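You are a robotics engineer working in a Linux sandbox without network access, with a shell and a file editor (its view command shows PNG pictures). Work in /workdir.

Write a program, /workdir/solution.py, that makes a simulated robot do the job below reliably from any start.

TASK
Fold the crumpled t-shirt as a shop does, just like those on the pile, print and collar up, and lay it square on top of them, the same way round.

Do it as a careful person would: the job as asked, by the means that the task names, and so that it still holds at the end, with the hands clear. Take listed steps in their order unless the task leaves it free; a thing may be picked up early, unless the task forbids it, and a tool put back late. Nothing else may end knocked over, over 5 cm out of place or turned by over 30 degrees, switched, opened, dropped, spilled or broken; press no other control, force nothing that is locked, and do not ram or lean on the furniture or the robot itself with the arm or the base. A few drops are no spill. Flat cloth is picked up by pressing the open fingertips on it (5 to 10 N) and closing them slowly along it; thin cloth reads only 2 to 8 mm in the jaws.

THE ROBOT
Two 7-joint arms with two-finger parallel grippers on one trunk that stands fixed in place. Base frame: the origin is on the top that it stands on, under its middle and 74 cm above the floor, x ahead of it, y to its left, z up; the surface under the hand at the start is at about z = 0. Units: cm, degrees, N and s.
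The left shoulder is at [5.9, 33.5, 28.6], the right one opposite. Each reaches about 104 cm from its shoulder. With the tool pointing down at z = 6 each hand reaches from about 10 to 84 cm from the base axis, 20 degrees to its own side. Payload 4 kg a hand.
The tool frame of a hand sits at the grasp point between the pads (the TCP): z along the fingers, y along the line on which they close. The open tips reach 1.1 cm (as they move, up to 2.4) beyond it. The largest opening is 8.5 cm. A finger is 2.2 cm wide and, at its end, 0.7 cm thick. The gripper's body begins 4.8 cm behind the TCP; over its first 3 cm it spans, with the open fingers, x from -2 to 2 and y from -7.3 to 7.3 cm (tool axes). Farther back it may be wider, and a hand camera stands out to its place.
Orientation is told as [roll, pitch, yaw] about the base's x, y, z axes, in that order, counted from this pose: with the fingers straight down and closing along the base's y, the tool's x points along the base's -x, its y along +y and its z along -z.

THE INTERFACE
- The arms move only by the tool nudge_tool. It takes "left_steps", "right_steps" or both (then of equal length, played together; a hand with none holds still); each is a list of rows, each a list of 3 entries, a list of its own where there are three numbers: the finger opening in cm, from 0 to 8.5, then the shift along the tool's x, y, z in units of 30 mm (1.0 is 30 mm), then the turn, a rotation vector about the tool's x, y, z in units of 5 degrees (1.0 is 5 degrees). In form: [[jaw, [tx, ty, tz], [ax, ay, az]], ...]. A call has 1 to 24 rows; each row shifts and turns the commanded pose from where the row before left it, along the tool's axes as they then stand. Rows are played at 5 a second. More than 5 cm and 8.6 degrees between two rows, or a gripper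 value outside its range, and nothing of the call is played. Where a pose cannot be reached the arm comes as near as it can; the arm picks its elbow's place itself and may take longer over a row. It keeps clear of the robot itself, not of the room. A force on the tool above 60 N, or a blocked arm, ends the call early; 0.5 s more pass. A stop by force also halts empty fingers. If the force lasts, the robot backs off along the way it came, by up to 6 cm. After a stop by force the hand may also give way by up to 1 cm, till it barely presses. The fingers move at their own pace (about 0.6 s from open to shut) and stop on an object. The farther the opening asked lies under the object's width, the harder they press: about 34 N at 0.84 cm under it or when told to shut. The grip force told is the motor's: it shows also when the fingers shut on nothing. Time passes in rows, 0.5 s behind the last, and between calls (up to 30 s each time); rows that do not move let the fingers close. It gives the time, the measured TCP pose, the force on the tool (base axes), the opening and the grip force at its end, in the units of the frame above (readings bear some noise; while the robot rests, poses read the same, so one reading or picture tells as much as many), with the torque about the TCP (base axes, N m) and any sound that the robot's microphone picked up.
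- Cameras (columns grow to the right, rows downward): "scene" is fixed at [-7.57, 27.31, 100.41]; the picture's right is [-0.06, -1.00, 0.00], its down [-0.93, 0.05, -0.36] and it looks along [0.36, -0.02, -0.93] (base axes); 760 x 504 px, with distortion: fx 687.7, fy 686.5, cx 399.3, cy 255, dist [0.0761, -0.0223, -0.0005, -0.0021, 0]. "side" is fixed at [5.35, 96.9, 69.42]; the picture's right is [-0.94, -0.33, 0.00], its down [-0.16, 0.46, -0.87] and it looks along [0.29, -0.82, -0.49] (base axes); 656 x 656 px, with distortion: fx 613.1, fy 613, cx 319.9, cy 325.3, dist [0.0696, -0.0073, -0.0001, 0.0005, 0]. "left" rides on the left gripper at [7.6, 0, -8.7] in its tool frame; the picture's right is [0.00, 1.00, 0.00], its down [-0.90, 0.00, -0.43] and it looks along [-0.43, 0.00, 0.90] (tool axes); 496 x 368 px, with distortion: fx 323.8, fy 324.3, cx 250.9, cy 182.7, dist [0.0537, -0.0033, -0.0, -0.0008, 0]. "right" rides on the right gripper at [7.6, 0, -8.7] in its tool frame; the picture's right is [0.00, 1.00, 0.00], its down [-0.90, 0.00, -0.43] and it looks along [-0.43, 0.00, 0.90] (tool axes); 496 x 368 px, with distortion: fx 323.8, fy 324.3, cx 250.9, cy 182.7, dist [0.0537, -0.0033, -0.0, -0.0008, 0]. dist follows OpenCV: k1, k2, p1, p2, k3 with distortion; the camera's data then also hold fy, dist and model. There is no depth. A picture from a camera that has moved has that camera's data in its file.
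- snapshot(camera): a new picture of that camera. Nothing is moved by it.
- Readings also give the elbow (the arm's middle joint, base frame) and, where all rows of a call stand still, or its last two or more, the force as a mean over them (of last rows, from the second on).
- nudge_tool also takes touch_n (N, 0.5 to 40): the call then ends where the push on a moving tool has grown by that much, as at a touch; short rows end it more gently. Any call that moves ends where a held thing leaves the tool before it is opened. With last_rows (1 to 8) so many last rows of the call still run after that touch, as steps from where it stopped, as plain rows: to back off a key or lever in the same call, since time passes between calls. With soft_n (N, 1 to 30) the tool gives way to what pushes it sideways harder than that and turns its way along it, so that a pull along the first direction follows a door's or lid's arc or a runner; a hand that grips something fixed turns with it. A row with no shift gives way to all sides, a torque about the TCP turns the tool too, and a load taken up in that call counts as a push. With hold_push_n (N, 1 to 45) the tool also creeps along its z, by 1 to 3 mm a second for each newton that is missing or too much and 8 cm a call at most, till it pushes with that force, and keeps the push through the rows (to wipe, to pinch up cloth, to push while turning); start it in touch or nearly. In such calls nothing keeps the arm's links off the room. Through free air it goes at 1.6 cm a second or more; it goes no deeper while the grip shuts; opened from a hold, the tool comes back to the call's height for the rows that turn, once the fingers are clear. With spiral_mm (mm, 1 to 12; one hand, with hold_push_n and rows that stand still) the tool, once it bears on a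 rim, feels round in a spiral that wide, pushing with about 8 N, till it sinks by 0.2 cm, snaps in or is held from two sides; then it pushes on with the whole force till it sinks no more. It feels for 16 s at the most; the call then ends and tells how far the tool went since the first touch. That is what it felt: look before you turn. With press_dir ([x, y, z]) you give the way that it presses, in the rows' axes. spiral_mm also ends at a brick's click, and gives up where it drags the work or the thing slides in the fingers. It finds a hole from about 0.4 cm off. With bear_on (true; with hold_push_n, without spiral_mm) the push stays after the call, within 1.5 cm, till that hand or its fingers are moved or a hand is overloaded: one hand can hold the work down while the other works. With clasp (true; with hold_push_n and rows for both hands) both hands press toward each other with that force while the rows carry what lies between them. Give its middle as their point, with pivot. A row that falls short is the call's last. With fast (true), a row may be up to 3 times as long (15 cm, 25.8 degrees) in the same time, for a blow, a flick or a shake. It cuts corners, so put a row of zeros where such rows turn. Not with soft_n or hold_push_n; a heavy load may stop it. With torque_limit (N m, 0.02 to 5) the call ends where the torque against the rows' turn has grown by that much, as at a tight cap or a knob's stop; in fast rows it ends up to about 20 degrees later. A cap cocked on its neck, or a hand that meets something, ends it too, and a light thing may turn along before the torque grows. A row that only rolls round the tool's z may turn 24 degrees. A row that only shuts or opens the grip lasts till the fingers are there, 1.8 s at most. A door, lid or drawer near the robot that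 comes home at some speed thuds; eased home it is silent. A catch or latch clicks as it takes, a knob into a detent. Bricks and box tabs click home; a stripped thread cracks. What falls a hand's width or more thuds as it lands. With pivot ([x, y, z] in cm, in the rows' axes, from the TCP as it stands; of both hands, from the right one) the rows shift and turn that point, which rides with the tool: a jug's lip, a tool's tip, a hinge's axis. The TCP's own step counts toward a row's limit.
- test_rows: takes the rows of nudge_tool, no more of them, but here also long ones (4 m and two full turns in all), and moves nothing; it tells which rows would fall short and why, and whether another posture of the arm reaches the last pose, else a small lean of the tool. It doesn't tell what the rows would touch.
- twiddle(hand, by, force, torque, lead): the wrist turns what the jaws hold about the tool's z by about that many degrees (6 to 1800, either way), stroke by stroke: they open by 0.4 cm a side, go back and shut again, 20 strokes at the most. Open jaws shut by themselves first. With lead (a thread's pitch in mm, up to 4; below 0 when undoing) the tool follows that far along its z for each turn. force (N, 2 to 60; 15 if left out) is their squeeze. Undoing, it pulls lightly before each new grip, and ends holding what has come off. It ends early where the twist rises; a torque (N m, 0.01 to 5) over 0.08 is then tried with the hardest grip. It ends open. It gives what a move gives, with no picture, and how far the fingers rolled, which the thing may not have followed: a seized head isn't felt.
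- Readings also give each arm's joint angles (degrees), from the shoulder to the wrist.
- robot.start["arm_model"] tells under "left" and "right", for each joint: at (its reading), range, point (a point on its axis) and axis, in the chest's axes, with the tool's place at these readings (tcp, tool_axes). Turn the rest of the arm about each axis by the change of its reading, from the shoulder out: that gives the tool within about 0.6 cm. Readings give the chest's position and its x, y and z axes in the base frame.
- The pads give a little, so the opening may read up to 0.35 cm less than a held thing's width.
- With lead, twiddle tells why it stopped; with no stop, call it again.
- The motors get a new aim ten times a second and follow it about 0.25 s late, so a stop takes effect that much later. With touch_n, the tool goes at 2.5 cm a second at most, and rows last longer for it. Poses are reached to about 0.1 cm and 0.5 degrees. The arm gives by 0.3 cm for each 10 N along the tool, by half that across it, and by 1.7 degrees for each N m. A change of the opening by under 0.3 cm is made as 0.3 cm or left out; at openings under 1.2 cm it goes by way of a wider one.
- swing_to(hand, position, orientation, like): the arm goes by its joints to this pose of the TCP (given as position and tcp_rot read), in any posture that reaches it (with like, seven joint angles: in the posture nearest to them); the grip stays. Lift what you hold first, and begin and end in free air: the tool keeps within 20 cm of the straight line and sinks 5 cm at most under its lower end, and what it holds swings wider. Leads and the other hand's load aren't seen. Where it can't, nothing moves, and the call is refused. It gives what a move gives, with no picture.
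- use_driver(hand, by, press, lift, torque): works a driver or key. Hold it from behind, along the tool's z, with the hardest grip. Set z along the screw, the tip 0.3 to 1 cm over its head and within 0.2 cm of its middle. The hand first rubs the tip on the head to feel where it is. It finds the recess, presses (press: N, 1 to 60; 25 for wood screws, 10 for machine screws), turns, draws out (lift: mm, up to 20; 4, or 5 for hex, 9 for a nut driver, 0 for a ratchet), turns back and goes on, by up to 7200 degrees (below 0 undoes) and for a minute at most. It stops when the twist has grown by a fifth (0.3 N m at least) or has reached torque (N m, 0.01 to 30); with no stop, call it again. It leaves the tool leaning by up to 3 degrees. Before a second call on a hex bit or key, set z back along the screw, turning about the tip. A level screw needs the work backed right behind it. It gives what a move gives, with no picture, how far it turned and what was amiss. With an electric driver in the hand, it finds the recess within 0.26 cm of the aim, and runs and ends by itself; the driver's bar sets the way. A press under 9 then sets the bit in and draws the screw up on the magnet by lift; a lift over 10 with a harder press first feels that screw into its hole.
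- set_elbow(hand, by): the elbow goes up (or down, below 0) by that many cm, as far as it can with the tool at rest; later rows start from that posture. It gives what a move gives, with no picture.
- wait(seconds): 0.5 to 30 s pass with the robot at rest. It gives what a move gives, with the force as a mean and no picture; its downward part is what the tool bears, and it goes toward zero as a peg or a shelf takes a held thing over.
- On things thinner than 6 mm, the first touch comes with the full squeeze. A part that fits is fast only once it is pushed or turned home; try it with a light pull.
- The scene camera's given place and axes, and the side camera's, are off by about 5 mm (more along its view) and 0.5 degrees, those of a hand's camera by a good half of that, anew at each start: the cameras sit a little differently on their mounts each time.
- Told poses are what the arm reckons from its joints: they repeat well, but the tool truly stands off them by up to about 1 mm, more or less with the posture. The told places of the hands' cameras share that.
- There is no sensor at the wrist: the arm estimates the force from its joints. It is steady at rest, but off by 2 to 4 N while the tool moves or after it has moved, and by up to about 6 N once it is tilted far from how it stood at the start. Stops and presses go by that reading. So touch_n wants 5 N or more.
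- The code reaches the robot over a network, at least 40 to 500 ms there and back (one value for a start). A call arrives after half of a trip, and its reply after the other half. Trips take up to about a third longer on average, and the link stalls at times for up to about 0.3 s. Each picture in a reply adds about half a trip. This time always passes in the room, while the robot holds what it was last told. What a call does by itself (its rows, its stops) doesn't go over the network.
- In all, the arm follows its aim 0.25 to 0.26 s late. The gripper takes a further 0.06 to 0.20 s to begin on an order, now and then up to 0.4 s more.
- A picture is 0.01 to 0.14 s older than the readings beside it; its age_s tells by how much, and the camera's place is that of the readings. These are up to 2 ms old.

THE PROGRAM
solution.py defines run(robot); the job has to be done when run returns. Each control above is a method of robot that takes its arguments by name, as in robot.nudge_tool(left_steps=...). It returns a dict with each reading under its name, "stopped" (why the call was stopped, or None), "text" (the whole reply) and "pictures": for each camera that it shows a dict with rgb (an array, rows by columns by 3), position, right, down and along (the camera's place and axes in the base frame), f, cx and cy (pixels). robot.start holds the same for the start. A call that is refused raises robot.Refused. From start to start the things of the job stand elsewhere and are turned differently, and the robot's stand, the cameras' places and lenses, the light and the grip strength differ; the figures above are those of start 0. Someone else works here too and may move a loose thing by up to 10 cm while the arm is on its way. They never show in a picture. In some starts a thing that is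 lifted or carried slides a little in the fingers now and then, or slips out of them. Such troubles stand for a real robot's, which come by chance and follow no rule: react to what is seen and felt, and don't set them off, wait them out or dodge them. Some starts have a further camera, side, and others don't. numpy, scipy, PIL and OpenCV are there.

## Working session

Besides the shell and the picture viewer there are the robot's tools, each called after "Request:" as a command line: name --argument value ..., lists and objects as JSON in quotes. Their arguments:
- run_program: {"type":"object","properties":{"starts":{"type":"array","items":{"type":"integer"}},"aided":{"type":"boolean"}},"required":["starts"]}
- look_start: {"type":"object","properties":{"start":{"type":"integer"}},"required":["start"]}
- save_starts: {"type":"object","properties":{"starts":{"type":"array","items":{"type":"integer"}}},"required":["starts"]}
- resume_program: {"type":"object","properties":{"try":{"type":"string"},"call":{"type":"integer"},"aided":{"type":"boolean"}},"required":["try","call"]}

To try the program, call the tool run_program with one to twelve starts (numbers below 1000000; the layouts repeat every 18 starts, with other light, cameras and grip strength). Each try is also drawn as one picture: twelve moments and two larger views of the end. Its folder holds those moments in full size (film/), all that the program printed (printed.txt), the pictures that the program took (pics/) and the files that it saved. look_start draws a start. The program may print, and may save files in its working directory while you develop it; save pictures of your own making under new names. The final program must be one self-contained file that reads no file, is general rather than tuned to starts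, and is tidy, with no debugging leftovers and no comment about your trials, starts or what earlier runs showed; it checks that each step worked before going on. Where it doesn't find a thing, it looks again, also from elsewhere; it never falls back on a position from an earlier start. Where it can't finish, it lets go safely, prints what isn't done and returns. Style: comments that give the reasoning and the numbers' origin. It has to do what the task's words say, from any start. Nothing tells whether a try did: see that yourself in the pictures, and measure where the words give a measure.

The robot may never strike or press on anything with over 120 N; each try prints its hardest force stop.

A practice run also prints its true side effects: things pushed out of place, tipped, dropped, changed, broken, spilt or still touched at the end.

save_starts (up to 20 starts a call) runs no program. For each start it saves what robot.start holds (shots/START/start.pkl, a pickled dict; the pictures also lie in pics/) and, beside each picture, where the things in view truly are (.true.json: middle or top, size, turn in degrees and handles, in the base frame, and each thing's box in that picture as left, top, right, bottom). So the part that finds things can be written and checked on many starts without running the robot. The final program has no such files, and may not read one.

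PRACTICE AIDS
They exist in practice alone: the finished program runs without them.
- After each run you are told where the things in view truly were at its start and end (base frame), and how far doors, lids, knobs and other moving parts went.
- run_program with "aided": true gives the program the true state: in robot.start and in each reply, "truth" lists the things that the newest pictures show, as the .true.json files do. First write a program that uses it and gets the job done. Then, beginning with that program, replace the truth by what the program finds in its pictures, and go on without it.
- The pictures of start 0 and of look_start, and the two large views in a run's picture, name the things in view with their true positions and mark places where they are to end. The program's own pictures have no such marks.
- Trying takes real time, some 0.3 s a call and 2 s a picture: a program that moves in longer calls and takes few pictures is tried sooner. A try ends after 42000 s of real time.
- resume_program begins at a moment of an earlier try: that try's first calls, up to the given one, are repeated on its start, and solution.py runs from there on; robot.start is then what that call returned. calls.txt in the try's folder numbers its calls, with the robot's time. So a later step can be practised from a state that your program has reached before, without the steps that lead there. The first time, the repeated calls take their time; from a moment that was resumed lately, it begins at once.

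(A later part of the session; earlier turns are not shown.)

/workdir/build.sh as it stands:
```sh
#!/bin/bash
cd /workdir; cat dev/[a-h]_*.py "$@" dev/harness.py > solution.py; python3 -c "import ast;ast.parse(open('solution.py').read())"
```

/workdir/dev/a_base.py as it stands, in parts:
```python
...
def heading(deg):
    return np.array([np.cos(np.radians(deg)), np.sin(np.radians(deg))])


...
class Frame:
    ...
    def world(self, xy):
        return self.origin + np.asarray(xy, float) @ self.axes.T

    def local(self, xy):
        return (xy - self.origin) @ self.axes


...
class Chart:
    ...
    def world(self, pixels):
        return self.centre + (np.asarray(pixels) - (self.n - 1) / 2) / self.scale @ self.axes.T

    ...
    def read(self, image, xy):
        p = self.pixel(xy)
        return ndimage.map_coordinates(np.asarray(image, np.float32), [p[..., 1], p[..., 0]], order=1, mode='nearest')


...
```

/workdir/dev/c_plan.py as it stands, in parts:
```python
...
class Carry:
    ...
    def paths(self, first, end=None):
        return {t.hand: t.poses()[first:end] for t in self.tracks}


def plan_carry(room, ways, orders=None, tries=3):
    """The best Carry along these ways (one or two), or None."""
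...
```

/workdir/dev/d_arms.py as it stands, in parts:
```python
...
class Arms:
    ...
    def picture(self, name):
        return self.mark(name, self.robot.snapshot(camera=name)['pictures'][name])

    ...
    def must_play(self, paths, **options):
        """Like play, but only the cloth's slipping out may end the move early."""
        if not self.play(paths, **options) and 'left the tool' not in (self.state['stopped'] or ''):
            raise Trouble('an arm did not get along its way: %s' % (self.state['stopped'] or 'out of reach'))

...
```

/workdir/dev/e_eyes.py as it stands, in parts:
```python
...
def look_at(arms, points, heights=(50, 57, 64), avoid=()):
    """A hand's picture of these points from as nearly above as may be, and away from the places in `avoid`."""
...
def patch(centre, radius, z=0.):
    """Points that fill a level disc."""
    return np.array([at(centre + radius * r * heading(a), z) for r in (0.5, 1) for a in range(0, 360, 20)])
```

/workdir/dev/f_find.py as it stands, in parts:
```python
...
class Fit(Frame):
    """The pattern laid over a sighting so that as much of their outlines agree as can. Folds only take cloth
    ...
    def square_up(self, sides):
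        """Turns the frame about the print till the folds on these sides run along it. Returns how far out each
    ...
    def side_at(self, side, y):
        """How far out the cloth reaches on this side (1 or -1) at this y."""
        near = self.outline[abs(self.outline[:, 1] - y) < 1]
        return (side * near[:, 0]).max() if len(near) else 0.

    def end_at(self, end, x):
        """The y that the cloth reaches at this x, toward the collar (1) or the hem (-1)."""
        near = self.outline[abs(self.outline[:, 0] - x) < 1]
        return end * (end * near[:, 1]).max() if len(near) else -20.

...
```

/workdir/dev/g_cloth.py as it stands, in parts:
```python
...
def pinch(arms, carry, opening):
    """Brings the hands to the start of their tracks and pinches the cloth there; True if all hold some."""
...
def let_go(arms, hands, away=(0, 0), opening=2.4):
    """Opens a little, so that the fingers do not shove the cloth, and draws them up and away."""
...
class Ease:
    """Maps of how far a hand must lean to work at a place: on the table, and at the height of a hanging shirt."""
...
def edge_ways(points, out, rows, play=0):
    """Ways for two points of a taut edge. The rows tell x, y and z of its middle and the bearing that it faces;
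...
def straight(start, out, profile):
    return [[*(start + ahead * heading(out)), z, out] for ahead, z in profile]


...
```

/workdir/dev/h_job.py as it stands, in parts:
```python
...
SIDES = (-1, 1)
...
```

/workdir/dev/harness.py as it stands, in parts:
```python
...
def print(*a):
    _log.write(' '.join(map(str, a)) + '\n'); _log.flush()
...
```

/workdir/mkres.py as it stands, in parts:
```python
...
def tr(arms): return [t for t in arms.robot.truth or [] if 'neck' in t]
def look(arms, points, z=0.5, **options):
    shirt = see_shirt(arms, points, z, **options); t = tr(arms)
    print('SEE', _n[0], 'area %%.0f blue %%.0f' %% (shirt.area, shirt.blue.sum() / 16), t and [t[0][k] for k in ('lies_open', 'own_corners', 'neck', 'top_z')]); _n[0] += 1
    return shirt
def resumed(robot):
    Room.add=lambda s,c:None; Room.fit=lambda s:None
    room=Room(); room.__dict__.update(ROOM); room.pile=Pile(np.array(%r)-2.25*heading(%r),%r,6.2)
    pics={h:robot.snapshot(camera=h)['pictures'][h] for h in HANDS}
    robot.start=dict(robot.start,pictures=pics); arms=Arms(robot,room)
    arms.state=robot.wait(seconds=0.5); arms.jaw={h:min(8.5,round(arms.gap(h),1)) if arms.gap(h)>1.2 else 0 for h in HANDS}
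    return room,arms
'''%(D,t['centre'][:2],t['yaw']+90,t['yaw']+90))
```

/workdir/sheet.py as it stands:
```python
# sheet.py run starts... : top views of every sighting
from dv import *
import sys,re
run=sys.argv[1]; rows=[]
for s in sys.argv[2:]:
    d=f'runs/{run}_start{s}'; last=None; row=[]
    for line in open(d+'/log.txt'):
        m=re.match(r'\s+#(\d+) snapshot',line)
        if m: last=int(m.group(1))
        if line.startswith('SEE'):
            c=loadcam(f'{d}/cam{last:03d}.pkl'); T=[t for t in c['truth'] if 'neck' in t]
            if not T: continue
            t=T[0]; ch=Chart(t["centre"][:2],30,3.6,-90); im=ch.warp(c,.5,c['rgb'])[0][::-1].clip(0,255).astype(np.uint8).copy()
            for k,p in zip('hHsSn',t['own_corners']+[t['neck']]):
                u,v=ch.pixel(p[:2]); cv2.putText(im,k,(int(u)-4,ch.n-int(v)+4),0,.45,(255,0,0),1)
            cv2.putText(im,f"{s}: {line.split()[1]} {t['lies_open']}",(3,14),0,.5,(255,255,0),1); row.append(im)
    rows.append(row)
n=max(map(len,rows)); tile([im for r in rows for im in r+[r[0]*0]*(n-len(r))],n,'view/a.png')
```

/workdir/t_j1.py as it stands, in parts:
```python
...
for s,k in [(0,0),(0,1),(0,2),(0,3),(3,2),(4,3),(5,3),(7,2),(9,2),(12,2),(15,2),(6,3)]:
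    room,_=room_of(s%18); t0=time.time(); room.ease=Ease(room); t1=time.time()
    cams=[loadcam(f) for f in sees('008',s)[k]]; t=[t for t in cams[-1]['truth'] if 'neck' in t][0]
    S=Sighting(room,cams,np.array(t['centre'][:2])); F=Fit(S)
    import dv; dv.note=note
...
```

View /workdir/view/a.png

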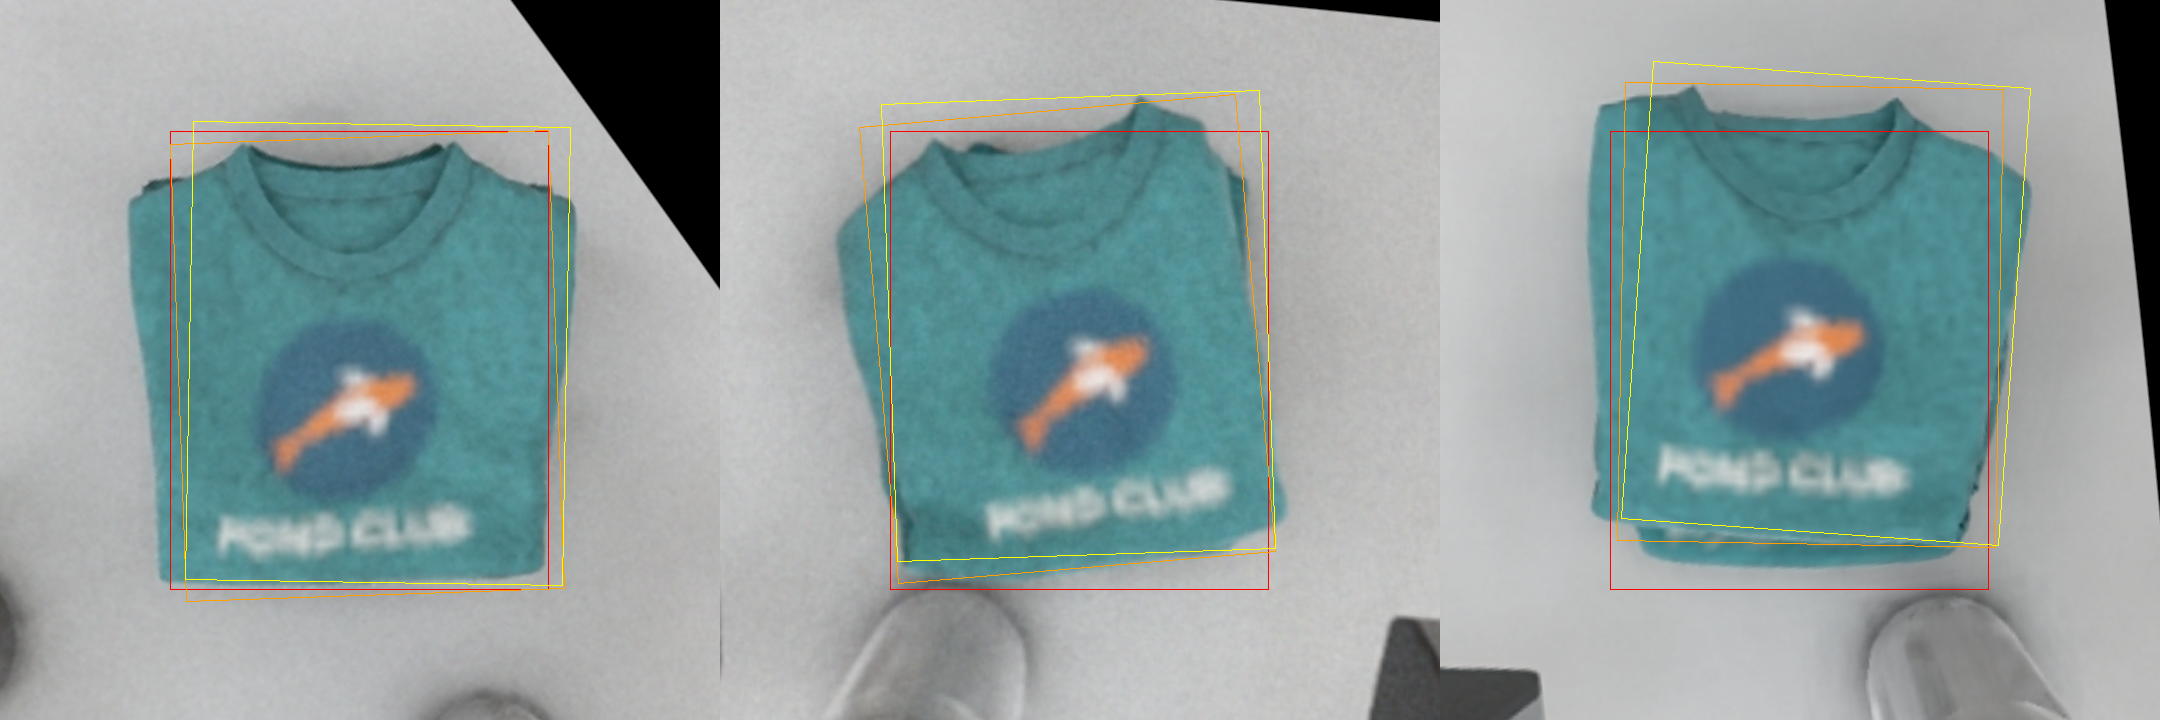

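```bash
cd /workdir && cat > dig.sh <<'E'
#!/bin/bash
r=$1; shift
for s in "$@"; do echo == $s $(grep -o 'real=[0-9]*' runs/${r}_start$s/log.txt | tail -1); grep -v '^   \|^SEE end\|^held True\|^  File\|^Traceb\|^$' runs/${r}_start$s/log.txt | sed 's/np.float64//g; s/\[[01]\.[0-9]*, \[\[.*//; s/\(FOLD?.*skew [0-9.]*\).*/\1/; s/strain/st/; s/slack/sl/; s/.left./L/; s/.right./R/' | cut -c1-150 | awk '/^SEE/{printf "\n"} {printf "%s | ", $0} END{print ""}'; done
E
chmod +x dig.sh; ./dig.sh 016 3 7 2 13 1; sed -i 's/Chart(t\[.centre.\]\[:2\],32,4.5,-90)/Chart(t["centre"][:2],30,3.6,-90)/' sheet.py; python3 sheet.py 016 3 7 2 13 1 12 5
```

```text
== 3 real=3753
VARIANT 3 {'side': 'shoulder', 'fold': 8.5} | 
SEE 0 area 354 blue 0  | agreement 0.44 neck 0.38 {-1: (0.0), 1: (0.05)} | LAY tip cost 0.0 [48. 18.] 285 flip False [L] st 0.0 sl 2.6 | 
SEE 1 area 621 blue 0  | agreement 0.44 neck 1.00 {-1: (0.15), 1: (0.0)} | LAY pair cost 0.4 [51. 24.] 0 flip True [R, L] st 0.2 sl 1.2 | span 41.8 | 
SEE 2 area 911 blue 20  | agreement 0.50 neck 1.00 {-1: (0.0), 1: (1.0)} | LAY side cost 2.8 [18. 33.] 165 flip False [R, L] st 1.4 sl 0.7 | span 32.9 | 
SEE 3 area 946 blue 31  | FOLD? folded [] flat [] skew 5.4 | agreement 0.37 neck 1.00 {-1: (0.3), 1: (0.0)} | LAY apex cost 1.3 [24. 21.] 105 flip True [L, R] st 1.1 sl 0.7 | span 32.3 | 
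SEE 4 area 906 blue 0  | agreement 0.39 neck 0.69 {-1: (0.85), 1: (0.5)} | LAY side cost 2.5 [ 30. -18.] 255 flip True [R, L] st 0.9 sl 1.4 | span 28.8 | 
SEE 5 area 1034 blue 12  | agreement 0.45 neck 0.00 {-1: (1.0), 1: (1.0)} | LAY side cost 2.1 [30. 18.] 105 flip True [L, R] st 0.6 sl 1.5 | span 25.9 | 
SEE 6 area 1169 blue 0  | agreement 0.45 neck 1.00 {-1: (1.0), 1: (0.95)} | LAY side cost 2.2 [51.  9.] 15 flip True [R, L] st 1.5 sl 0.7 | span 34.1 | held False | 
SEE 7 area 301 blue 0  | agreement 0.44 neck 0.00 {-1: (0.0), 1: (0.55)} | LAY tip cost 0.0 [51. 30.] 30 flip False [L] st 0.0 sl 1.4 | 
SEE 8 area 550 blue 0  | agreement 0.43 neck 0.96 {-1: (0.0), 1: (0.05)} | LAY pair cost 0.2 [48. 24.] 345 flip True [L, R] st 0.1 sl 1.3 | span 38.5 | 
SEE 9 area 950 blue 0  | agreement 0.48 neck 0.00 {-1: (0.95), 1: (1.0)} | LAY side cost 2.4 [51.  9.] 15 flip True [R, L] st 1.1 sl 0.8 | span 31.5 | <run_path>.Trouble: the shirt would not lie flat | 
== 7 real=2957
VARIANT 7 {'side': 'tip', 'fold': 8.5} | 
SEE 0 area 336 blue 0  | agreement 0.45 neck 0.31 {-1: (0.0), 1: (0.05)} | LAY tip cost 0.4 [48. 18.] 285 flip False [L] st 0.2 sl 1.8 | 
SEE 1 area 594 blue 0  | agreement 0.42 neck 1.00 {-1: (0.0), 1: (0.0)} | LAY pair cost 0.0 [51. 30.] 0 flip True [R, L] st 0.0 sl 1.5 | span 40.5 | 
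SEE 2 area 459 blue 0  | agreement 0.36 neck 0.58 {-1: (0.0), 1: (0.0)} | LAY tip cost 0.1 [48. 18.] 285 flip False [L] st 0.0 sl 2.5 | 
SEE 3 area 510 blue 0  | agreement 0.41 neck 0.54 {-1: (1.0), 1: (0.0)} | LAY pair cost 0.0 [51. 30.] 0 flip False [R, L] st 0.0 sl 2.6 | span 41.8 | 
SEE 4 area 941 blue 35  | FOLD? folded [] flat [] skew 6.3 | agreement 0.41 neck 1.00 {-1: (0.0), 1: (1.0)} | LAY side cost 11.8 [15. 45.] 180 flip False [R, L] st 6.2 sl 0.5 | span 30.0 | <run_path>.Trouble: an arm did not get along its way: out of reach | 
== 2 real=4242
VARIANT 2 {'side': 'mid', 'fold': 8.5} | 
SEE 0 area 346 blue 0  | agreement 0.45 neck 0.35 {-1: (0.0), 1: (0.05)} | LAY tip cost 0.1 [ 42. -18.] 270 flip False [L] st 0.0 sl 1.3 | 
SEE 1 area 555 blue 0  | agreement 0.43 neck 0.85 {-1: (0.0), 1: (0.05)} | LAY pair cost 0.0 [ 51. -21.] 0 flip True [R, L] st 0.0 sl 2.3 | span 38.1 | 
SEE 2 area 473 blue 0  | agreement 0.40 neck 0.77 {-1: (0.0), 1: (0.0)} | LAY apex cost 0.9 [ 48. -15.] 345 flip True [L, R] st 0.5 sl 0.8 | span 26.1 | 
SEE 3 area 1036 blue 20  | agreement 0.46 neck 0.19 {-1: (1.0), 1: (0.8)} | LAY side cost 3.6 [27. 21.] 105 flip True [L, R] st 0.5 sl 1.1 | span 23.1 | 
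SEE 4 area 878 blue 0  | agreement 0.40 neck 0.00 {-1: (0.8), 1: (0.3)} | LAY side cost 2.8 [ 27. -21.] 255 flip True [R, L] st 0.7 sl 1.1 | span 20.5 | 
SEE 5 area 812 blue 31  | FOLD? folded [] flat [] skew 1.0 | agreement 0.22 neck 0.69 {-1: (0.0), 1: (0.55)} | LAY apex cost 1.1 [ 48. -15.] 345 flip False [L, R] st 0.7 sl 0.6 | span 32.5 | 
SEE 6 area 1124 blue 27  | agreement 0.44 neck 0.00 {-1: (0.65), 1: (1.0)} | LAY side cost 2.8 [33.  9.] 90 flip True [R, L] st 1.7 sl 0.4 | span 27.8 | 
SEE 7 area 1111 blue 0  | agreement 0.50 neck 0.65 {-1: (0.0), 1: (1.0)} | LAY side cost 2.6 [33. 12.] 90 flip True [R, L] st 1.2 sl 0.5 | span 33.5 | 
SEE 8 area 1341 blue 38  | FOLD? folded [] flat [-1, 1] skew 1.1 | agreement 0.75 neck 1.00 {-1: (1.0), 1: (1.0)} | LAY side cost 2.1 [ 27. -21.] 255 flip False [R, L] st 1.0 sl 1.0 | span 32.6 | 
SEE 9 area 1390 blue 40  | FOLD? folded [] flat [-1, 1] skew 0.7 | agreement 0.77 neck 1.00 {-1: (1.0), 1: (1.0)} | LAY tip cost 0.8 [27.  0.] 120 flip False [R] st 0.0 sl 2.4 | <run_path>.Trouble: the shirt would not lie flat | 
== 13 real=2877
VARIANT 13 {'side': 'tip', 'fold': 8.5} | 
SEE 0 area 342 blue 0  | agreement 0.45 neck 0.35 {-1: (0.0), 1: (0.05)} | LAY tip cost 0.2 [ 54. -15.] 345 flip False [L] st 0.1 sl 1.0 | 
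SEE 1 area 584 blue 0  | agreement 0.35 neck 0.58 {-1: (0.0), 1: (0.1)} | LAY pair cost 2.5 [42.  0.] 60 flip False [R, L] st 0.5 sl 1.4 | span 40.5 | 
SEE 2 area 974 blue 35  | agreement 0.52 neck 0.77 {-1: (0.0), 1: (1.0)} | LAY side cost 13.5 [45.  6.] 45 flip False [R, L] st 7.5 sl 0.6 | span 32.6 | 
SEE 3 area 1165 blue 18  | agreement 0.49 neck 0.00 {-1: (0.95), 1: (1.0)} | LAY side cost 9.9 [48.  0.] 44 flip True [L, R] st 0.2 sl 0.9 | span 29.9 | 
SEE 4 area 1334 blue 0  | agreement 0.72 neck 1.00 {-1: (1.0), 1: (0.5)} | LAY side cost 10.5 [48.  0.] 44 flip True [L, R] st 1.7 sl 0.9 | span 29.5 | 
SEE 5 area 1305 blue 40  | FOLD? folded [] flat [-1] skew 2.3 | LAY fold cost 8.1 [24. -3.] 134 flip False [L, R] st 1.3 sl 0.8 | <run_path>.Trouble: an arm did not get along its way: stopped in row 18 Lhand): the arm was blocked (upper arm on something outside); the commanded po | 
== 1 real=3892
VARIANT 1 {'side': 'tip', 'fold': 8.5} | 
SEE 0 area 345 blue 0  | agreement 0.44 neck 0.35 {-1: (0.0), 1: (0.0)} | LAY tip cost 0.1 [ 57. -12.] 344 flip False [L] st 0.0 sl 1.5 | 
SEE 1 area 623 blue 0  | agreement 0.39 neck 0.92 {-1: (0.05), 1: (0.0)} | LAY pair cost 0.9 [45.  0.] 44 flip True [R, L] st 0.2 sl 1.1 | span 39.0 | 
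SEE 2 area 882 blue 22  | agreement 0.47 neck 0.58 {-1: (0.0), 1: (1.0)} | LAY side cost 5.7 [48.  3.] 44 flip True [R, L] st 0.7 sl 1.0 | span 28.9 | 
SEE 3 area 1028 blue 0  | agreement 0.51 neck 1.00 {-1: (0.3), 1: (0.1)} | LAY apex cost 5.7 [48.  3.] 44 flip True [L, R] st 3.0 sl 0.5 | span 39.0 | 
SEE 4 area 941 blue 0  | agreement 0.47 neck 0.00 {-1: (1.0), 1: (0.45)} | LAY side cost 6.5 [51.  0.] 44 flip True [L, R] st 1.0 sl 1.0 | span 28.5 | 
SEE 5 area 1040 blue 0  | agreement 0.42 neck 0.00 {-1: (0.45), 1: (1.0)} | LAY side cost 23.5 [21.  0.] 134 flip True [L, R] st 3.3 sl 0.8 | span 29.3 | 
SEE 6 area 1143 blue 24  | agreement 0.43 neck 0.00 {-1: (1.0), 1: (0.7)} | LAY side cost 7.2 [51.  0.] 44 flip True [L, R] st 3.3 sl 0.1 | span 28.4 | 
SEE 7 area 1124 blue 0  | agreement 0.43 neck 0.00 {-1: (1.0), 1: (0.3)} | LAY side cost 4.9 [51.  0.] 44 flip True [L, R] st 1.0 sl 0.9 | span 32.5 | 
SEE 8 area 1301 blue 40  | FOLD? folded [] flat [-1] skew 2.3 | LAY fold cost 8.7 [57. -9.] 44 flip False [R, L] st 4.4 sl 0.9 | 
SEE 9 area 1066 blue 44  | FOLD? folded [-1] flat [1] skew 2.1 | TUCK [[8.5, -2.9], [8.5, -36.7]] [R, L] st 0.3 sl 2.6 | <run_path>.Trouble: the shirt would not lie flat | 
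```

View /workdir/view/a.png

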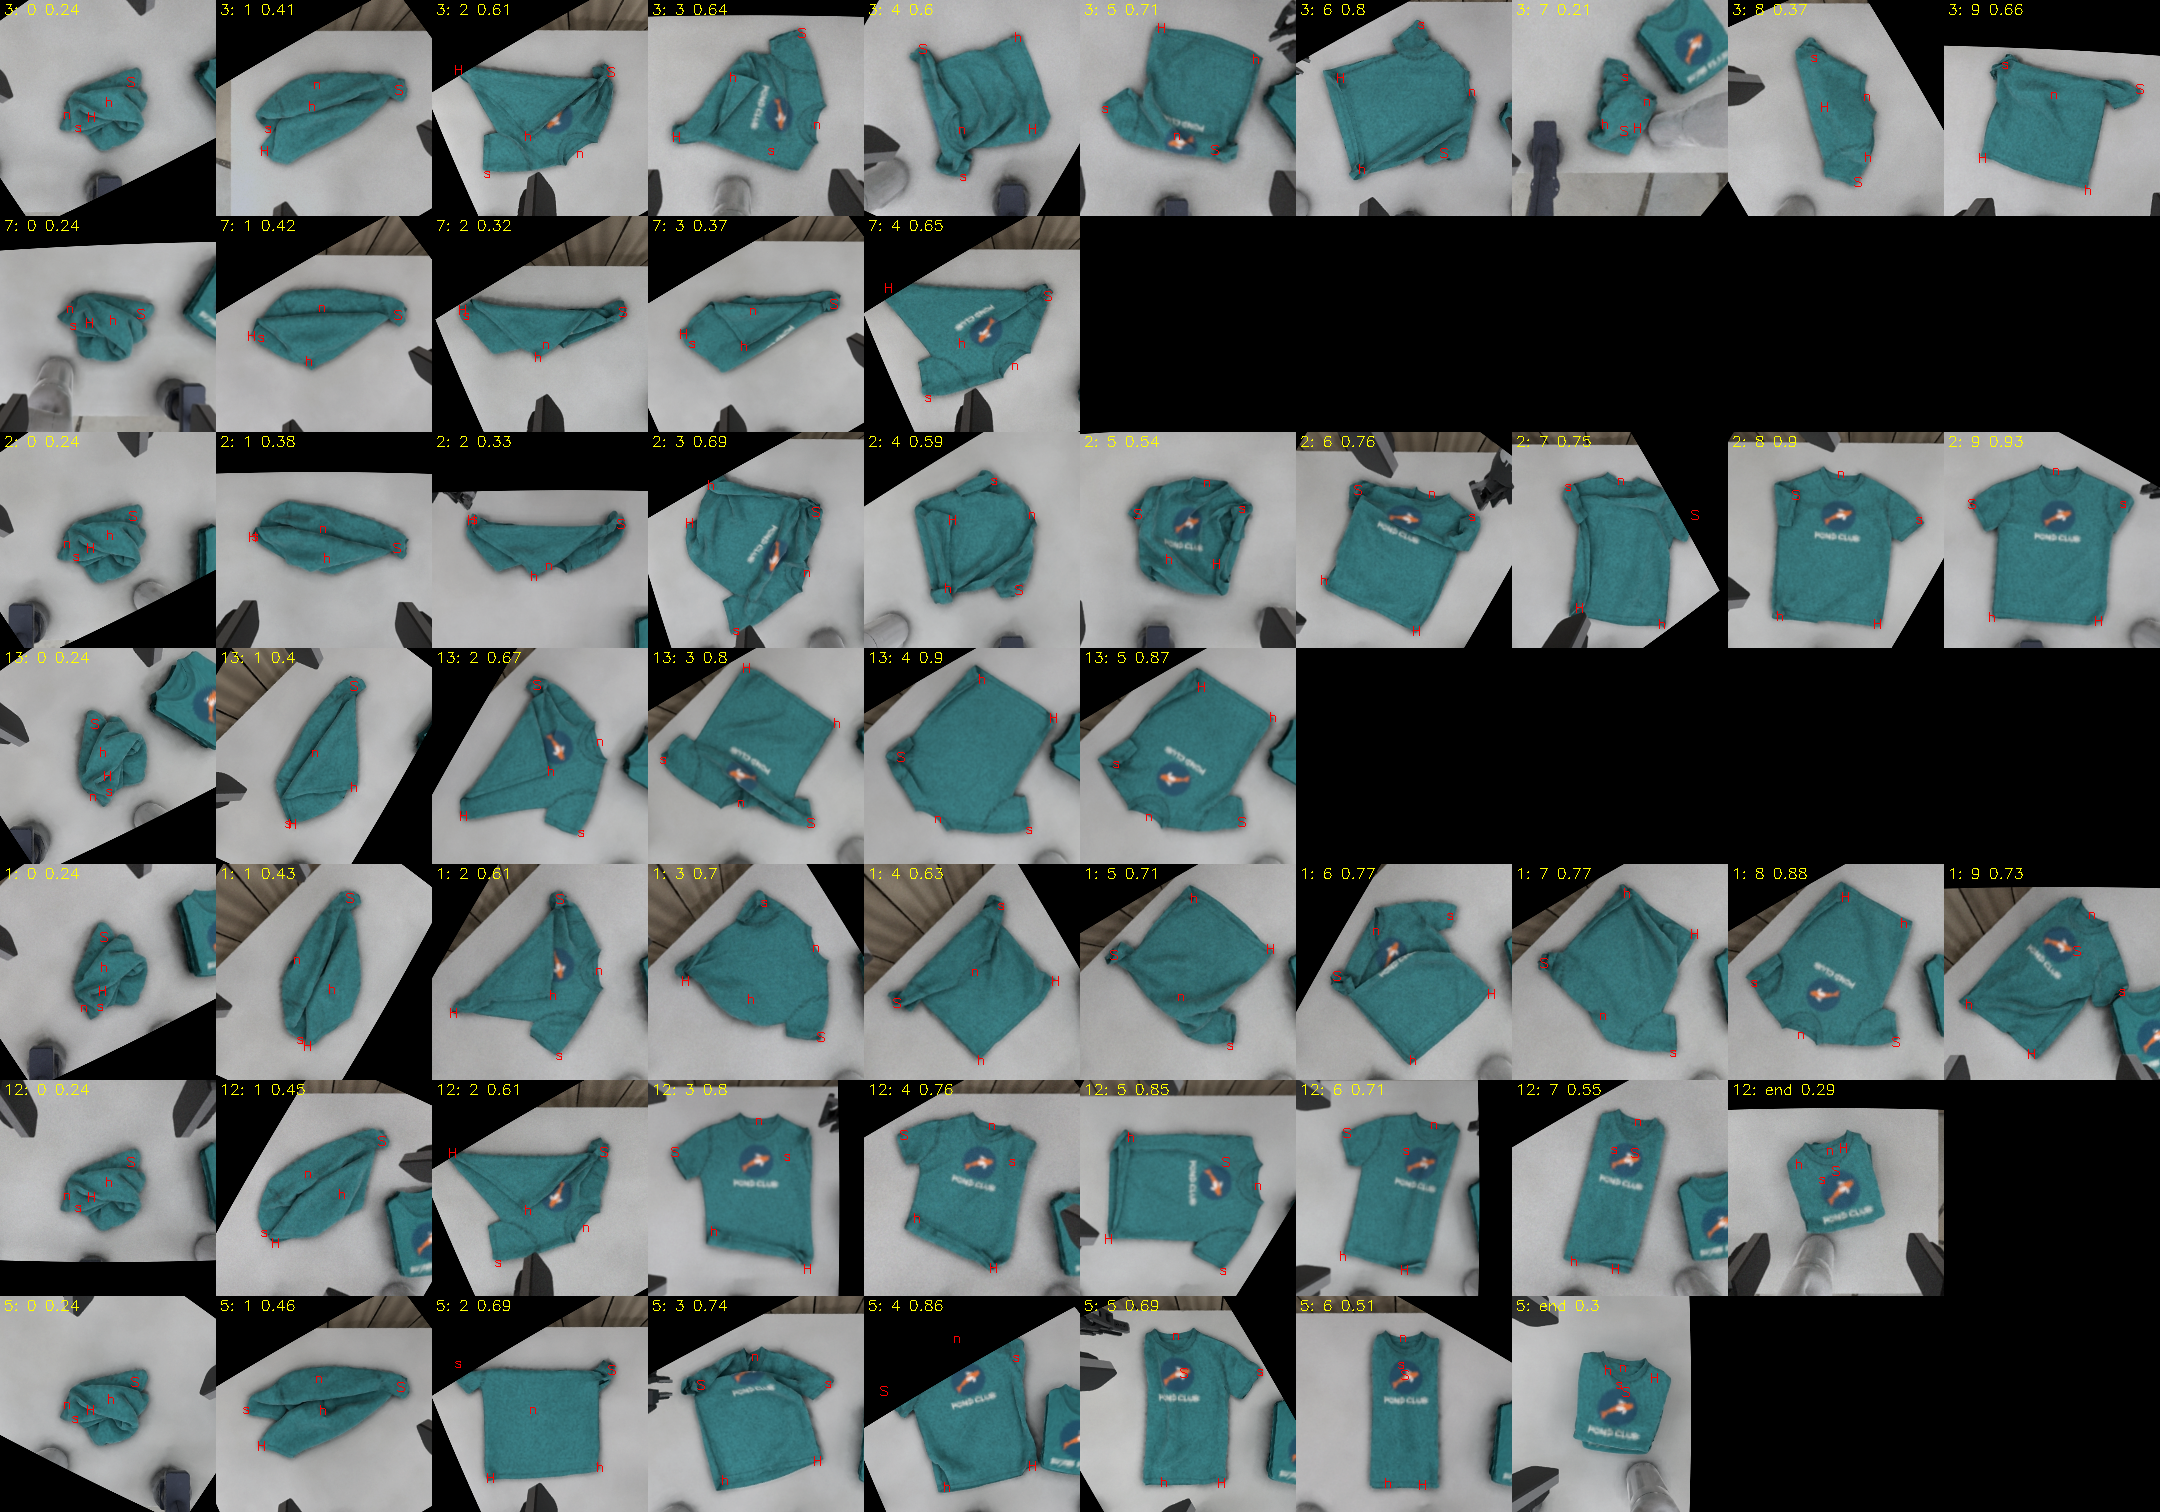

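```bash
cd /workdir && grep -B12 -A0 "^Traceback" runs/016_start7/log.txt | cut -c1-330; echo; grep -B16 "^Traceback" runs/016_start13/log.txt | cut -c1-250; for s in 5 12 17; do echo == $s; sed -n '/^TOW/,$p' runs/016_start$s/log.txt | grep -v "swing_to\|truth" | cut -c1-170 | sed -n '2,40p' | grep -A2 nudge | grep -v '^--'; done; ls runs/016_start5/film; tail -1 runs/016_start17/log.txt | cut -c1-1500
```

```text
        truth [[59.7, 65.0, 22.4], [60.2, 60.4, 45.4], [60.4, 31.2, 45.1], [65.7, 41.6, 7.0]] [62.0, 26.4, 26.0] 0.17 48.3
   #66 nudge_tool {'right_steps': 4, 'left_steps': 4, 'touch_n': 5} t=222.1 real=2906 stopped in row 3 (right hand): the force on the tool changed by as much as was asked; the commanded pose now lies on the row's line, as far along as the tool got
      !! stopped in row 3 (right hand): the force on the tool changed by as much as was asked; the commanded pose now lies on the row's line, as far along as the tool got
        left [59.39, 61.01, 49.18] [20.0, 18.4, -131.4] F [1.9, -3.7, 0.3] gap 0.52 19.3 q [-28, 26, 16, 44, -24, 89, -8]
        right [59.11, 27.75, 48.65] [47.3, -7.9, -33.8] F [-2.2, 4.0, -1.6] gap 0.32 15.6 q [44, 42, -15, 31, 14, 60, 96]
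        truth [[61.1, 65.7, 22.2], [60.5, 62.0, 45.5], [60.1, 29.2, 45.5], [63.8, 42.0, 8.4]] [62.8, 27.7, 26.4] 0.15 48.5
span 30.0
   #67 nudge_tool {'right_steps': 18, 'left_steps': 18} t=226.6 real=2957 
      !! right hand out of reach, approached as far as the arm can: row 18 (row 18: the arm would meet the robot's body; short by 2.4 cm and 3.0 degrees)
        left [14.28, 60.06, 3.67] [12.8, 12.5, -133.3] F [2.2, -1.7, 1.0] gap 0.52 19.4 q [-102, 33, -12, 139, -52, 14, 97]
        right [16.96, 29.07, 5.17] [18.2, 18.4, -28.2] F [-1.2, 2.1, -1.3] gap 0.32 15.6 q [60, 50, -23, 92, 10, 19, 68]
        truth [[34.9, 65.6, 0.2], [14.6, 61.1, 0.3], [15.7, 30.0, 1.7], [57.0, 42.4, 1.0]] [37.4, 27.0, 0.2] 0.86 4.1
Traceback (most recent call last):

   #80 nudge_tool {'left_steps': 23, 'right_steps': 23} t=248.5 real=2814 
        left [58.93, -14.9, 37.25] [-25.0, -0.5, 44.5] F [-0.6, 1.4, -1.0] gap 0.32 32.7 q [36, 41, -15, 41, 10, 74, 90]
        right [35.27, -38.84, 37.89] [0.1, -0.6, -151.2] F [1.4, 0.8, 0.8] gap 0.32 35.2 q [7, -2, 17, 96, 1, 87, 39]
        truth [[30.8, -40.5, 31.1], [34.0, -41.8, 14.2], [59.2, -23.5, 5.0], [55.7, -17.5, 20.5]] [62.0, -13.3, 27.5] 0.2 36.8
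   #81 nudge_tool {'left_steps': 1, 'right_steps': 1} t=249.3 real=2824 
        left [59.49, -14.22, 37.8] [-25.4, -0.6, 44.1] F [-1.5, 0.9, -0.6] gap 0.32 32.9 q [35, 41, -15, 40, 10, 74, 91]
        right [34.73, -39.52, 37.94] [0.0, 0.1, -151.0] F [0.9, 2.0, 0.1] gap 0.32 35.4 q [6, -3, 18, 96, 1, 87, 41]
        truth [[30.3, -40.4, 31.0], [34.7, -42.2, 14.1], [58.4, -22.8, 5.6], [55.9, -18.1, 21.2]] [62.5, -12.8, 28.0] 0.16 36.8
   #82 nudge_tool {'left_steps': 18, 'right_steps': 18} t=253.8 real=2877 stopped in row 18 (left hand): the arm was blocked (upper arm on something outside); the commanded pose is now the measured one
      !! the left upper arm leant on something, up to 54 N
      !! hardest press of base, trunk or arm so far: 47 N
      !! stops so far: 1
      !! stopped in row 18 (left hand): the arm was blocked (upper arm on something outside); the commanded pose is now the measured one
        left [37.11, 8.92, 4.61] [-7.3, 5.0, 42.8] F [-0.3, 2.9, 0.4] gap 0.32 32.2 q [18, 35, -19, 122, 13, 19, 91]
        right [11.86, -15.11, 4.43] [16.0, -8.8, -152.2] F [-1.5, 2.2, 0.1] gap 0.32 34.9 q [64, 33, -18, 137, 23, 32, -74]
        truth [[10.4, -20.2, 0.2], [24.6, -32.5, 1.1], [53.3, -17.5, 1.4], [39.7, -3.4, 0.5]] [44.1, 5.9, 0.2] 0.7 3.6
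Traceback (most recent call last):
== 5
   #92 nudge_tool {'left_steps': 3, 'right_steps': 3} t=326.4 real=3152 
        left [36.37, 13.21, 2.89] [-0.1, 16.0, 89.6] F [0.7, 1.8, 1.6] gap 4.48 0.0 q [10, 36, -14, 130, -35, 11, 104]
        right [36.3, -1.44, 3.01] [-0.2, -7.8, 90.0] F [0.6, 1.9, -0.4] gap 4.52 0.1 q [42, 38, -1, 114, -14, 23, -120]
   #93 nudge_tool {'left_steps': 7, 'right_steps': 7, 'hold_push_n': 7} t=334.3 real=3264 
        left [36.45, 13.18, 3.04] [-0.2, 16.0, 89.6] F [1.6, 0.2, 7.4] gap 0.65 15.4 q [10, 36, -14, 129, -35, 12, 104]
        right [36.55, -1.26, 2.75] [-0.5, -7.9, 89.7] F [-0.2, 0.1, 7.5] gap 0.46 35.9 q [42, 39, 0, 114, -14, 22, -120]
   #94 nudge_tool {'left_steps': 24, 'right_steps': 24} t=340.1 real=3335 
        left [39.19, -15.11, 14.8] [11.5, 26.2, 164.4] F [0.7, 0.6, 0.4] gap 0.53 35.7 q [88, 37, 42, 104, -42, 23, -4]
        right [51.99, -20.38, 14.63] [-18.9, 17.0, 158.9] F [-0.9, 0.5, 1.4] gap 0.42 36.0 q [-5, 24, -20, 120, 4, 14, -33]
   #95 nudge_tool {'left_steps': 24, 'right_steps': 24} t=345.6 real=3401 
        left [40.31, -24.39, 15.1] [-15.5, 20.4, 95.9] F [-0.1, 0.6, 0.9] gap 0.49 36.2 q [80, 44, 31, 83, -25, 35, 38]
        right [43.23, -38.89, 15.37] [0.5, 0.1, 99.2] F [1.3, 1.1, -1.2] gap 0.34 35.3 q [-14, 21, -7, 112, 4, 47, -76]
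   #96 nudge_tool {'left_steps': 15, 'right_steps': 15} t=349.3 real=3459 
        left [19.16, -17.29, 10.31] [-21.4, 14.1, 77.6] F [1.0, 0.8, 2.3] gap 0.49 35.9 q [109, 36, 36, 112, -16, 17, 32]
        right [18.54, -31.48, 10.35] [26.5, 4.2, 80.8] F [0.6, 1.4, -0.9] gap 0.34 35.4 q [-3, 22, -7, 138, 1, 46, -105]
   #97 nudge_tool {'left_steps': 1, 'right_steps': 1} t=350.6 real=3477 
        left [19.17, -17.29, 10.3] [-21.3, 14.1, 77.6] F [0.9, 0.9, 2.1] gap 2.39 0.2 q [109, 36, 36, 112, -16, 16, 32]
        right [18.54, -31.45, 10.36] [26.4, 4.2, 80.7] F [-0.3, 1.6, -0.6] gap 2.36 0.1 q [-3, 22, -8, 138, 1, 46, -105]
   #98 nudge_tool {'left_steps': 2, 'right_steps': 2} t=351.7 real=3488 
        left [17.5, -16.41, 16.09] [-21.2, 14.2, 77.6] F [1.1, 1.0, 0.8] gap 2.39 0.1 q [118, 30, 45, 111, -14, 26, 30]
        right [18.48, -31.19, 16.15] [26.1, 4.1, 80.7] F [-2.9, 2.6, -0.8] gap 2.36 0.1 q [-4, 12, -8, 134, -1, 61, -104]
   #102 nudge_tool {'right_steps': 1} t=363.5 real=3496 
        right [27.75, -21.65, 41.7] [-0.2, 17.5, 90.0] F [-0.6, 2.8, -0.5] gap 8.51 0.2 q [28, -2, -15, 91, 13, 103, -131]
   #103 snapshot {'camera': 'right'} t=None real=3496 
== 12
   #108 nudge_tool {'left_steps': 3, 'right_steps': 3} t=385.0 real=3493 
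        left [34.21, -4.33, 2.92] [-0.5, -16.1, -103.5] F [-0.4, 1.2, 2.3] gap 4.48 0.4 q [39, 41, -6, 111, -28, 22, -95]
        right [30.8, -17.9, 2.88] [0.1, 8.5, 76.2] F [0.1, -1.6, 1.4] gap 4.52 0.1 q [39, 34, 3, 130, 10, 24, -149]
   #109 nudge_tool {'left_steps': 7, 'right_steps': 7, 'hold_push_n': 7} t=393.1 real=3583 
        left [34.23, -4.45, 3.0] [0.3, -16.4, -103.5] F [-0.1, 0.9, 7.2] gap 0.84 11.3 q [39, 41, -6, 112, -28, 21, -94]
        right [30.98, -17.91, 2.94] [-0.2, 7.9, 76.1] F [0.1, 0.1, 8.1] gap 0.72 14.9 q [39, 33, 3, 130, 9, 23, -149]
   #110 nudge_tool {'left_steps': 2} t=395.6 real=3612 
        left [34.3, -4.46, 3.14] [0.4, -16.4, -103.6] F [-0.4, 0.2, 3.4] gap 0.64 22.3 q [39, 41, -6, 112, -28, 21, -94]
   #111 nudge_tool {'left_steps': 24, 'right_steps': 24} t=401.1 real=3679 
        left [34.23, -22.31, 14.65] [-0.4, -8.8, -91.4] F [0.5, 0.6, 0.3] gap 0.64 22.9 q [68, 45, 15, 71, -18, 59, -138]
        right [42.09, -34.17, 15.1] [0.5, 0.3, 123.7] F [-0.2, 0.6, 0.8] gap 0.64 13.1 q [-7, 20, -7, 115, 4, 45, -59]
   #112 nudge_tool {'left_steps': 21, 'right_steps': 21} t=406.0 real=3753 
        left [17.31, -32.65, 10.21] [-21.4, -19.3, -112.1] F [-0.3, -1.2, 3.5] gap 0.64 23.0 q [67, 61, -1, 50, -29, 73, -122]
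        right [18.49, -47.53, 10.27] [-2.9, -18.2, 99.7] F [1.0, 1.8, 2.9] gap 0.68 13.1 q [-59, 20, 5, 136, -14, 42, -5]
   #113 nudge_tool {'left_steps': 1, 'right_steps': 1} t=407.3 real=3771 
        left [17.34, -32.61, 10.13] [-21.4, -19.3, -112.1] F [-2.1, -0.7, 3.3] gap 2.4 0.0 q [67, 61, -1, 50, -28, 73, -122]
        right [18.52, -47.51, 10.17] [-2.8, -18.2, 99.7] F [1.2, 0.9, 1.2] gap 2.36 0.0 q [-58, 20, 5, 136, -14, 42, -5]
   #114 nudge_tool {'left_steps': 2, 'right_steps': 2} t=408.4 real=3782 
        left [17.26, -32.46, 15.83] [-21.2, -19.2, -112.1] F [-1.8, -0.4, 0.2] gap 2.44 0.2 q [67, 58, -1, 47, -28, 79, -125]
        right [17.43, -48.29, 16.2] [-2.9, -17.9, 99.7] F [0.9, 0.0, -0.9] gap 2.36 0.1 q [-59, 10, 8, 131, -10, 56, -7]
   #117 nudge_tool {'right_steps': 1} t=420.7 real=3792 
        right [21.84, -38.44, 41.5] [0.1, 17.6, 179.9] F [1.0, -0.4, 0.2] gap 8.53 0.0 q [-40, -32, 0, 110, -11, 89, 39]
   #118 snapshot {'camera': 'right'} t=None real=3792 
== 17
   #80 nudge_tool {'right_steps': 3, 'left_steps': 3} t=250.0 real=2699 
        left [42.98, 18.9, 2.91] [0.1, -16.1, 165.0] F [-0.8, 1.1, 2.9] gap 4.52 0.0 q [19, 45, -1, 99, -1, 52, -4]
        right [29.58, 22.43, 3.03] [-0.1, 8.1, -14.7] F [3.8, -2.0, -0.1] gap 4.52 0.2 q [61, 57, -4, 68, -6, 57, 105]
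   #81 nudge_tool {'right_steps': 7, 'left_steps': 7, 'hold_push_n': 7} t=258.2 real=2842 
        left [42.97, 18.95, 2.92] [0.4, -15.8, 165.2] F [1.4, 2.2, 7.2] gap 0.6 15.6 q [19, 45, -1, 100, -1, 51, -4]
        right [29.54, 22.63, 2.9] [0.4, 7.6, -14.6] F [0.4, 0.5, 7.4] gap 0.68 17.3 q [61, 57, -4, 68, -5, 56, 105]
   #82 nudge_tool {'right_steps': 24, 'left_steps': 24} t=263.6 real=2921 
        left [48.29, -4.21, 14.95] [-0.3, 0.0, 165.6] F [0.6, 2.3, -0.8] gap 0.52 34.8 q [40, 42, -2, 74, 2, 64, -28]
        right [34.43, -1.26, 14.84] [10.8, -6.1, -14.4] F [1.6, -0.3, 0.2] gap 0.64 17.2 q [49, 20, 1, 117, 0, 31, 118]
   #83 nudge_tool {'right_steps': 22, 'left_steps': 22} t=268.9 real=3001 
        left [20.02, -25.63, 10.39] [0.3, 0.2, 116.3] F [-0.9, 2.4, -0.3] gap 0.52 34.8 q [70, 51, -12, 67, 10, 63, -19]
        right [13.11, -12.46, 9.97] [12.8, -16.3, -65.8] F [1.9, 0.8, 2.6] gap 0.64 17.1 q [133, 25, 49, 140, 1, 31, 30]
   #84 nudge_tool {'right_steps': 1, 'left_steps': 1} t=270.1 real=3019 
        left [20.05, -25.6, 10.33] [0.3, 0.2, 116.3] F [-0.1, 1.9, 0.3] gap 2.4 0.2 q [70, 51, -12, 67, 10, 63, -19]
        right [13.21, -12.54, 9.98] [12.8, -16.3, -65.8] F [1.4, 0.1, -0.2] gap 2.36 0.1 q [133, 25, 49, 140, 1, 31, 30]
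   #85 nudge_tool {'right_steps': 2, 'left_steps': 2} t=271.2 real=3030 
        left [19.17, -25.97, 16.35] [0.3, 0.2, 116.3] F [0.8, 1.9, 1.1] gap 2.4 0.1 q [71, 47, -13, 62, 10, 71, -20]
        right [11.66, -12.59, 15.75] [12.7, -16.1, -65.8] F [0.7, -1.3, -1.0] gap 2.36 0.1 q [146, 13, 56, 136, 10, 47, 19]
   #90 nudge_tool {'left_steps': 1} t=291.9 real=3045 
        left [21.17, -12.79, 41.23] [-0.1, 17.5, 149.8] F [0.7, 3.6, -1.5] gap 8.48 0.0 q [77, 14, -4, 73, 15, 82, -52]
   #91 snapshot {'camera': 'left'} t=None real=3045 
00_0s.png
01_19s.png
02_42s.png
03_71s.png
04_92s.png
05_113s.png
06_130s.png
07_157s.png
08_190s.png
09_252s.png
10_305s.png
11_364s.png
SEE end [{'name': 'teal t-shirt', 'centre': [24.3, -16.0, 7.2], 'corners': [[29.2, -2.5, 5.6], [11.4, -11.5, 8.2], [19.6, -28.7, 7.7], [37.6, -21.6, 5.4]], 'top_z': 9.3, 'own_corners': [[30.6, -6.4, 7.2], [35.7, -18.1, 7.2], [28.6, -12.6, 6.8], [29.1, -15.9, 7.6]], 'lies_open': 0.31, 'neck': [33.7, -11.7, 6.9]}, {'name': 'folded teal t-shirt', 'centre': [25.5, -15.4, 5.2], 'size': [18.9, 22.9, 2.1], 'yaw': -66.0, 'tilt': 0, 'foot_top_z': [4.2, 6.2]}, {'name': 'folded teal t-shirt', 'centre': [25.4, -15.9, 3.1], 'size': [18.9, 22.9, 2.1], 'yaw': -64.0, 'tilt': 0, 'foot_top_z': [1.8, 4.3]}, {'name': 'folded teal t-shirt', 'centre': [26.2, -16.1, 1.0], 'size': [18.9, 22.9, 2.1], 'yaw': -67.0, 'tilt': 0, 'foot_top_z': [-0.2, 2.2]}]
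```

```bash
cd /workdir
python3 - <<'E'
s=open('mkres.py').read()
s=s.replace("    return room,arms\n","    room.ease=Ease(room)\n    return room,arms\n")
open('mkres.py','w').write(s)
E
python3 mkres.py 010 17 && cat > dev/y4.py <<'E'
def report(fit):
    print('SHAPE', [np.round([fit.side_at(s, y) for y in range(-3, -42, -3)], 1).tolist() for s in SIDES], np.round([[fit.end_at(e, x) for x in (-8.5, -6, 0, 6, 8.5)] for e in (1, -1)], 1).tolist())
    t = tr(ARMS[0])
    if t: print('  own', fit.local(np.array(t[0]['own_corners'])[:, :2]).round(1).tolist(), 'top', t[0]['top_z'])
ARMS = []
def staged(arms, carry, stops, cams=('scene',)):
    cuts = [1, *stops, None]
    for a, b in zip(cuts, cuts[1:]):
        arms.must_play(carry.paths(a, b), stride=3)
        [arms.picture(h) for h in cams]
def run(robot):
    room, arms = resumed(robot); ARMS.append(arms)
    look_at(arms, patch(np.array([35., 15]), 22))
    t = tr(arms)[0]; c = np.array(t['centre'][:2])
    fit = Fit(look(arms, patch(c, 22), 0.8)); folds = fit.square_up(SIDES); report(fit)
    middle = (folds[1].mean() - folds[-1].mean()) / 2
    pts = fit.world([(middle - 6.8, -21.3), (middle + 6.8, -21.3)]); out = fit.collar + 180
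    prof = [(0, .7), (-1.5, 3.5), (-6, 9), (-11, 13.5), (-5, 13.5), (3, 13), (10, 11.5), (14, 8), (16.5, 4.5), (18, 2.5), (18, 1.8)]
    carry = plan_carry(room, edge_ways(pts, out, straight(pts.mean(0), out, prof)), tries=5)
    print('PLAN', carry.hands, carry.strain, carry.slack)
    print(pinch(arms, carry, 4.))
    staged(arms, carry, (4, 6, 7))
    let_go(arms, carry.hands, heading(out))
    s = look(arms, patch(fit.world((0, -28)), 15), 1.5, heights=(38, 44)); print('print', s.print)
    fit = Fit(s); report(fit)
E
./build.sh dev/r_state.py dev/y4.py; sed -n '84,87p' runs/010_start17/calls.txt
```

```text
84 212.3 s swing_to
85 213.7 s nudge_tool
86 213.8 s snapshot
```

Request:
resume_program --try "010_start17" --call 85 --aided true

```text
start 17: the program ran to its end; ended at 227 s after 10 calls; force stops 0; side effects: none; picture: runs/017_start17/film.png
truly, at the start (base frame, cm): teal t-shirt middle [15.7, 9.0, 2.6], its own corners (two of the hem, then the upper outer ends) [[17.4, 8.0, 0.1], [15.0, 14.3, 0.1], [13.5, 18.2, 0.5], [21.0, 0.6, 0.1]], the middle of its top edge [17.6, 20.3, 0.1], 24% lying open; folded teal t-shirt middle [25.5, -15.4, 5.2], turned -65.0 degrees; folded teal t-shirt middle [25.4, -15.9, 3.1], turned -64.0 degrees; folded teal t-shirt middle [26.2, -16.1, 1.0], turned -67.0 degrees
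truly, at the end (base frame, cm): teal t-shirt middle [32.4, 24.2, 0.8], its own corners (two of the hem, then the upper outer ends) [[29.8, 48.3, 0.3], [44.0, 43.0, 0.2], [28.7, 13.1, 1.2], [29.2, 13.8, 0.3]], the middle of its top edge [29.7, 5.3, 0.2], 56% lying open
e "solution.py", line 1610, in run
    fit = Fit(look(arms, patch(c, 22), 0.8)); folds = fit.square_up(SIDES); report(fit)
                                                      ~~~~~~~~~~~~~^^^^^^^
  File "solution.py", line 994, in square_up
    self.place(self.shirt.print[0] - DISC[1] * heading(collar), collar)
               ~~~~~~~~~~~~~~~~^^^
TypeError: 'NoneType' object is not subscriptable
```

```bash
cd /workdir; grep -n "^SEE 5\|^TOW" -B3 runs/016_start17/log.txt | cut -c1-150; python3 mkres.py 016 17; ./build.sh dev/r_state.py dev/y4.py
```

```text
232-        right [35.58, 4.97, 48.77] [-8.4, 30.3, -123.2] F [2.2, -0.4, 0.2] gap 8.53 0.0 q [43, 3, 1, 78, -17, 72, 19]
233-        truth [[24.9, 2.4, 0.2], [37.3, 1.2, 0.2], [35.4, 33.5, 0.1], [40.6, 33.0, 0.6]] [41.8, 40.4, 0.2] 0.54 3.2
234-   #75 snapshot {'camera': 'right'} t=None real=2684 
235:SEE 5 area 783 blue 35 [0.54, [[24.9, 2.4, 0.2], [37.3, 1.2, 0.2], [35.4, 33.5, 0.1], [40.6, 33.0, 0.6]], [41.8, 40.4, 0.2], 3.2]
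--
237-   #76 swing_to {'hand': 'right', 'like': [29.0, -24.0, 0.0, 111.0, -9.0, 79.0, 31.0]} t=239.9 real=2687 
238-        right [22.97, -18.1, 39.4] [0.1, 17.6, -119.9] F [1.3, -0.4, 1.3] gap 8.53 0.0 q [30, -24, 1, 111, -9, 78, 32]
239-   #77 snapshot {'camera': 'right'} t=None real=2687 
240:TOW cost 3.8 ['right', 'left'] strain 4.3 slack 0.1 [[[8.0, -2.0], [-18.0, 9.0]], [[15.0, -4.0], [0.0, 0.0]]]
```

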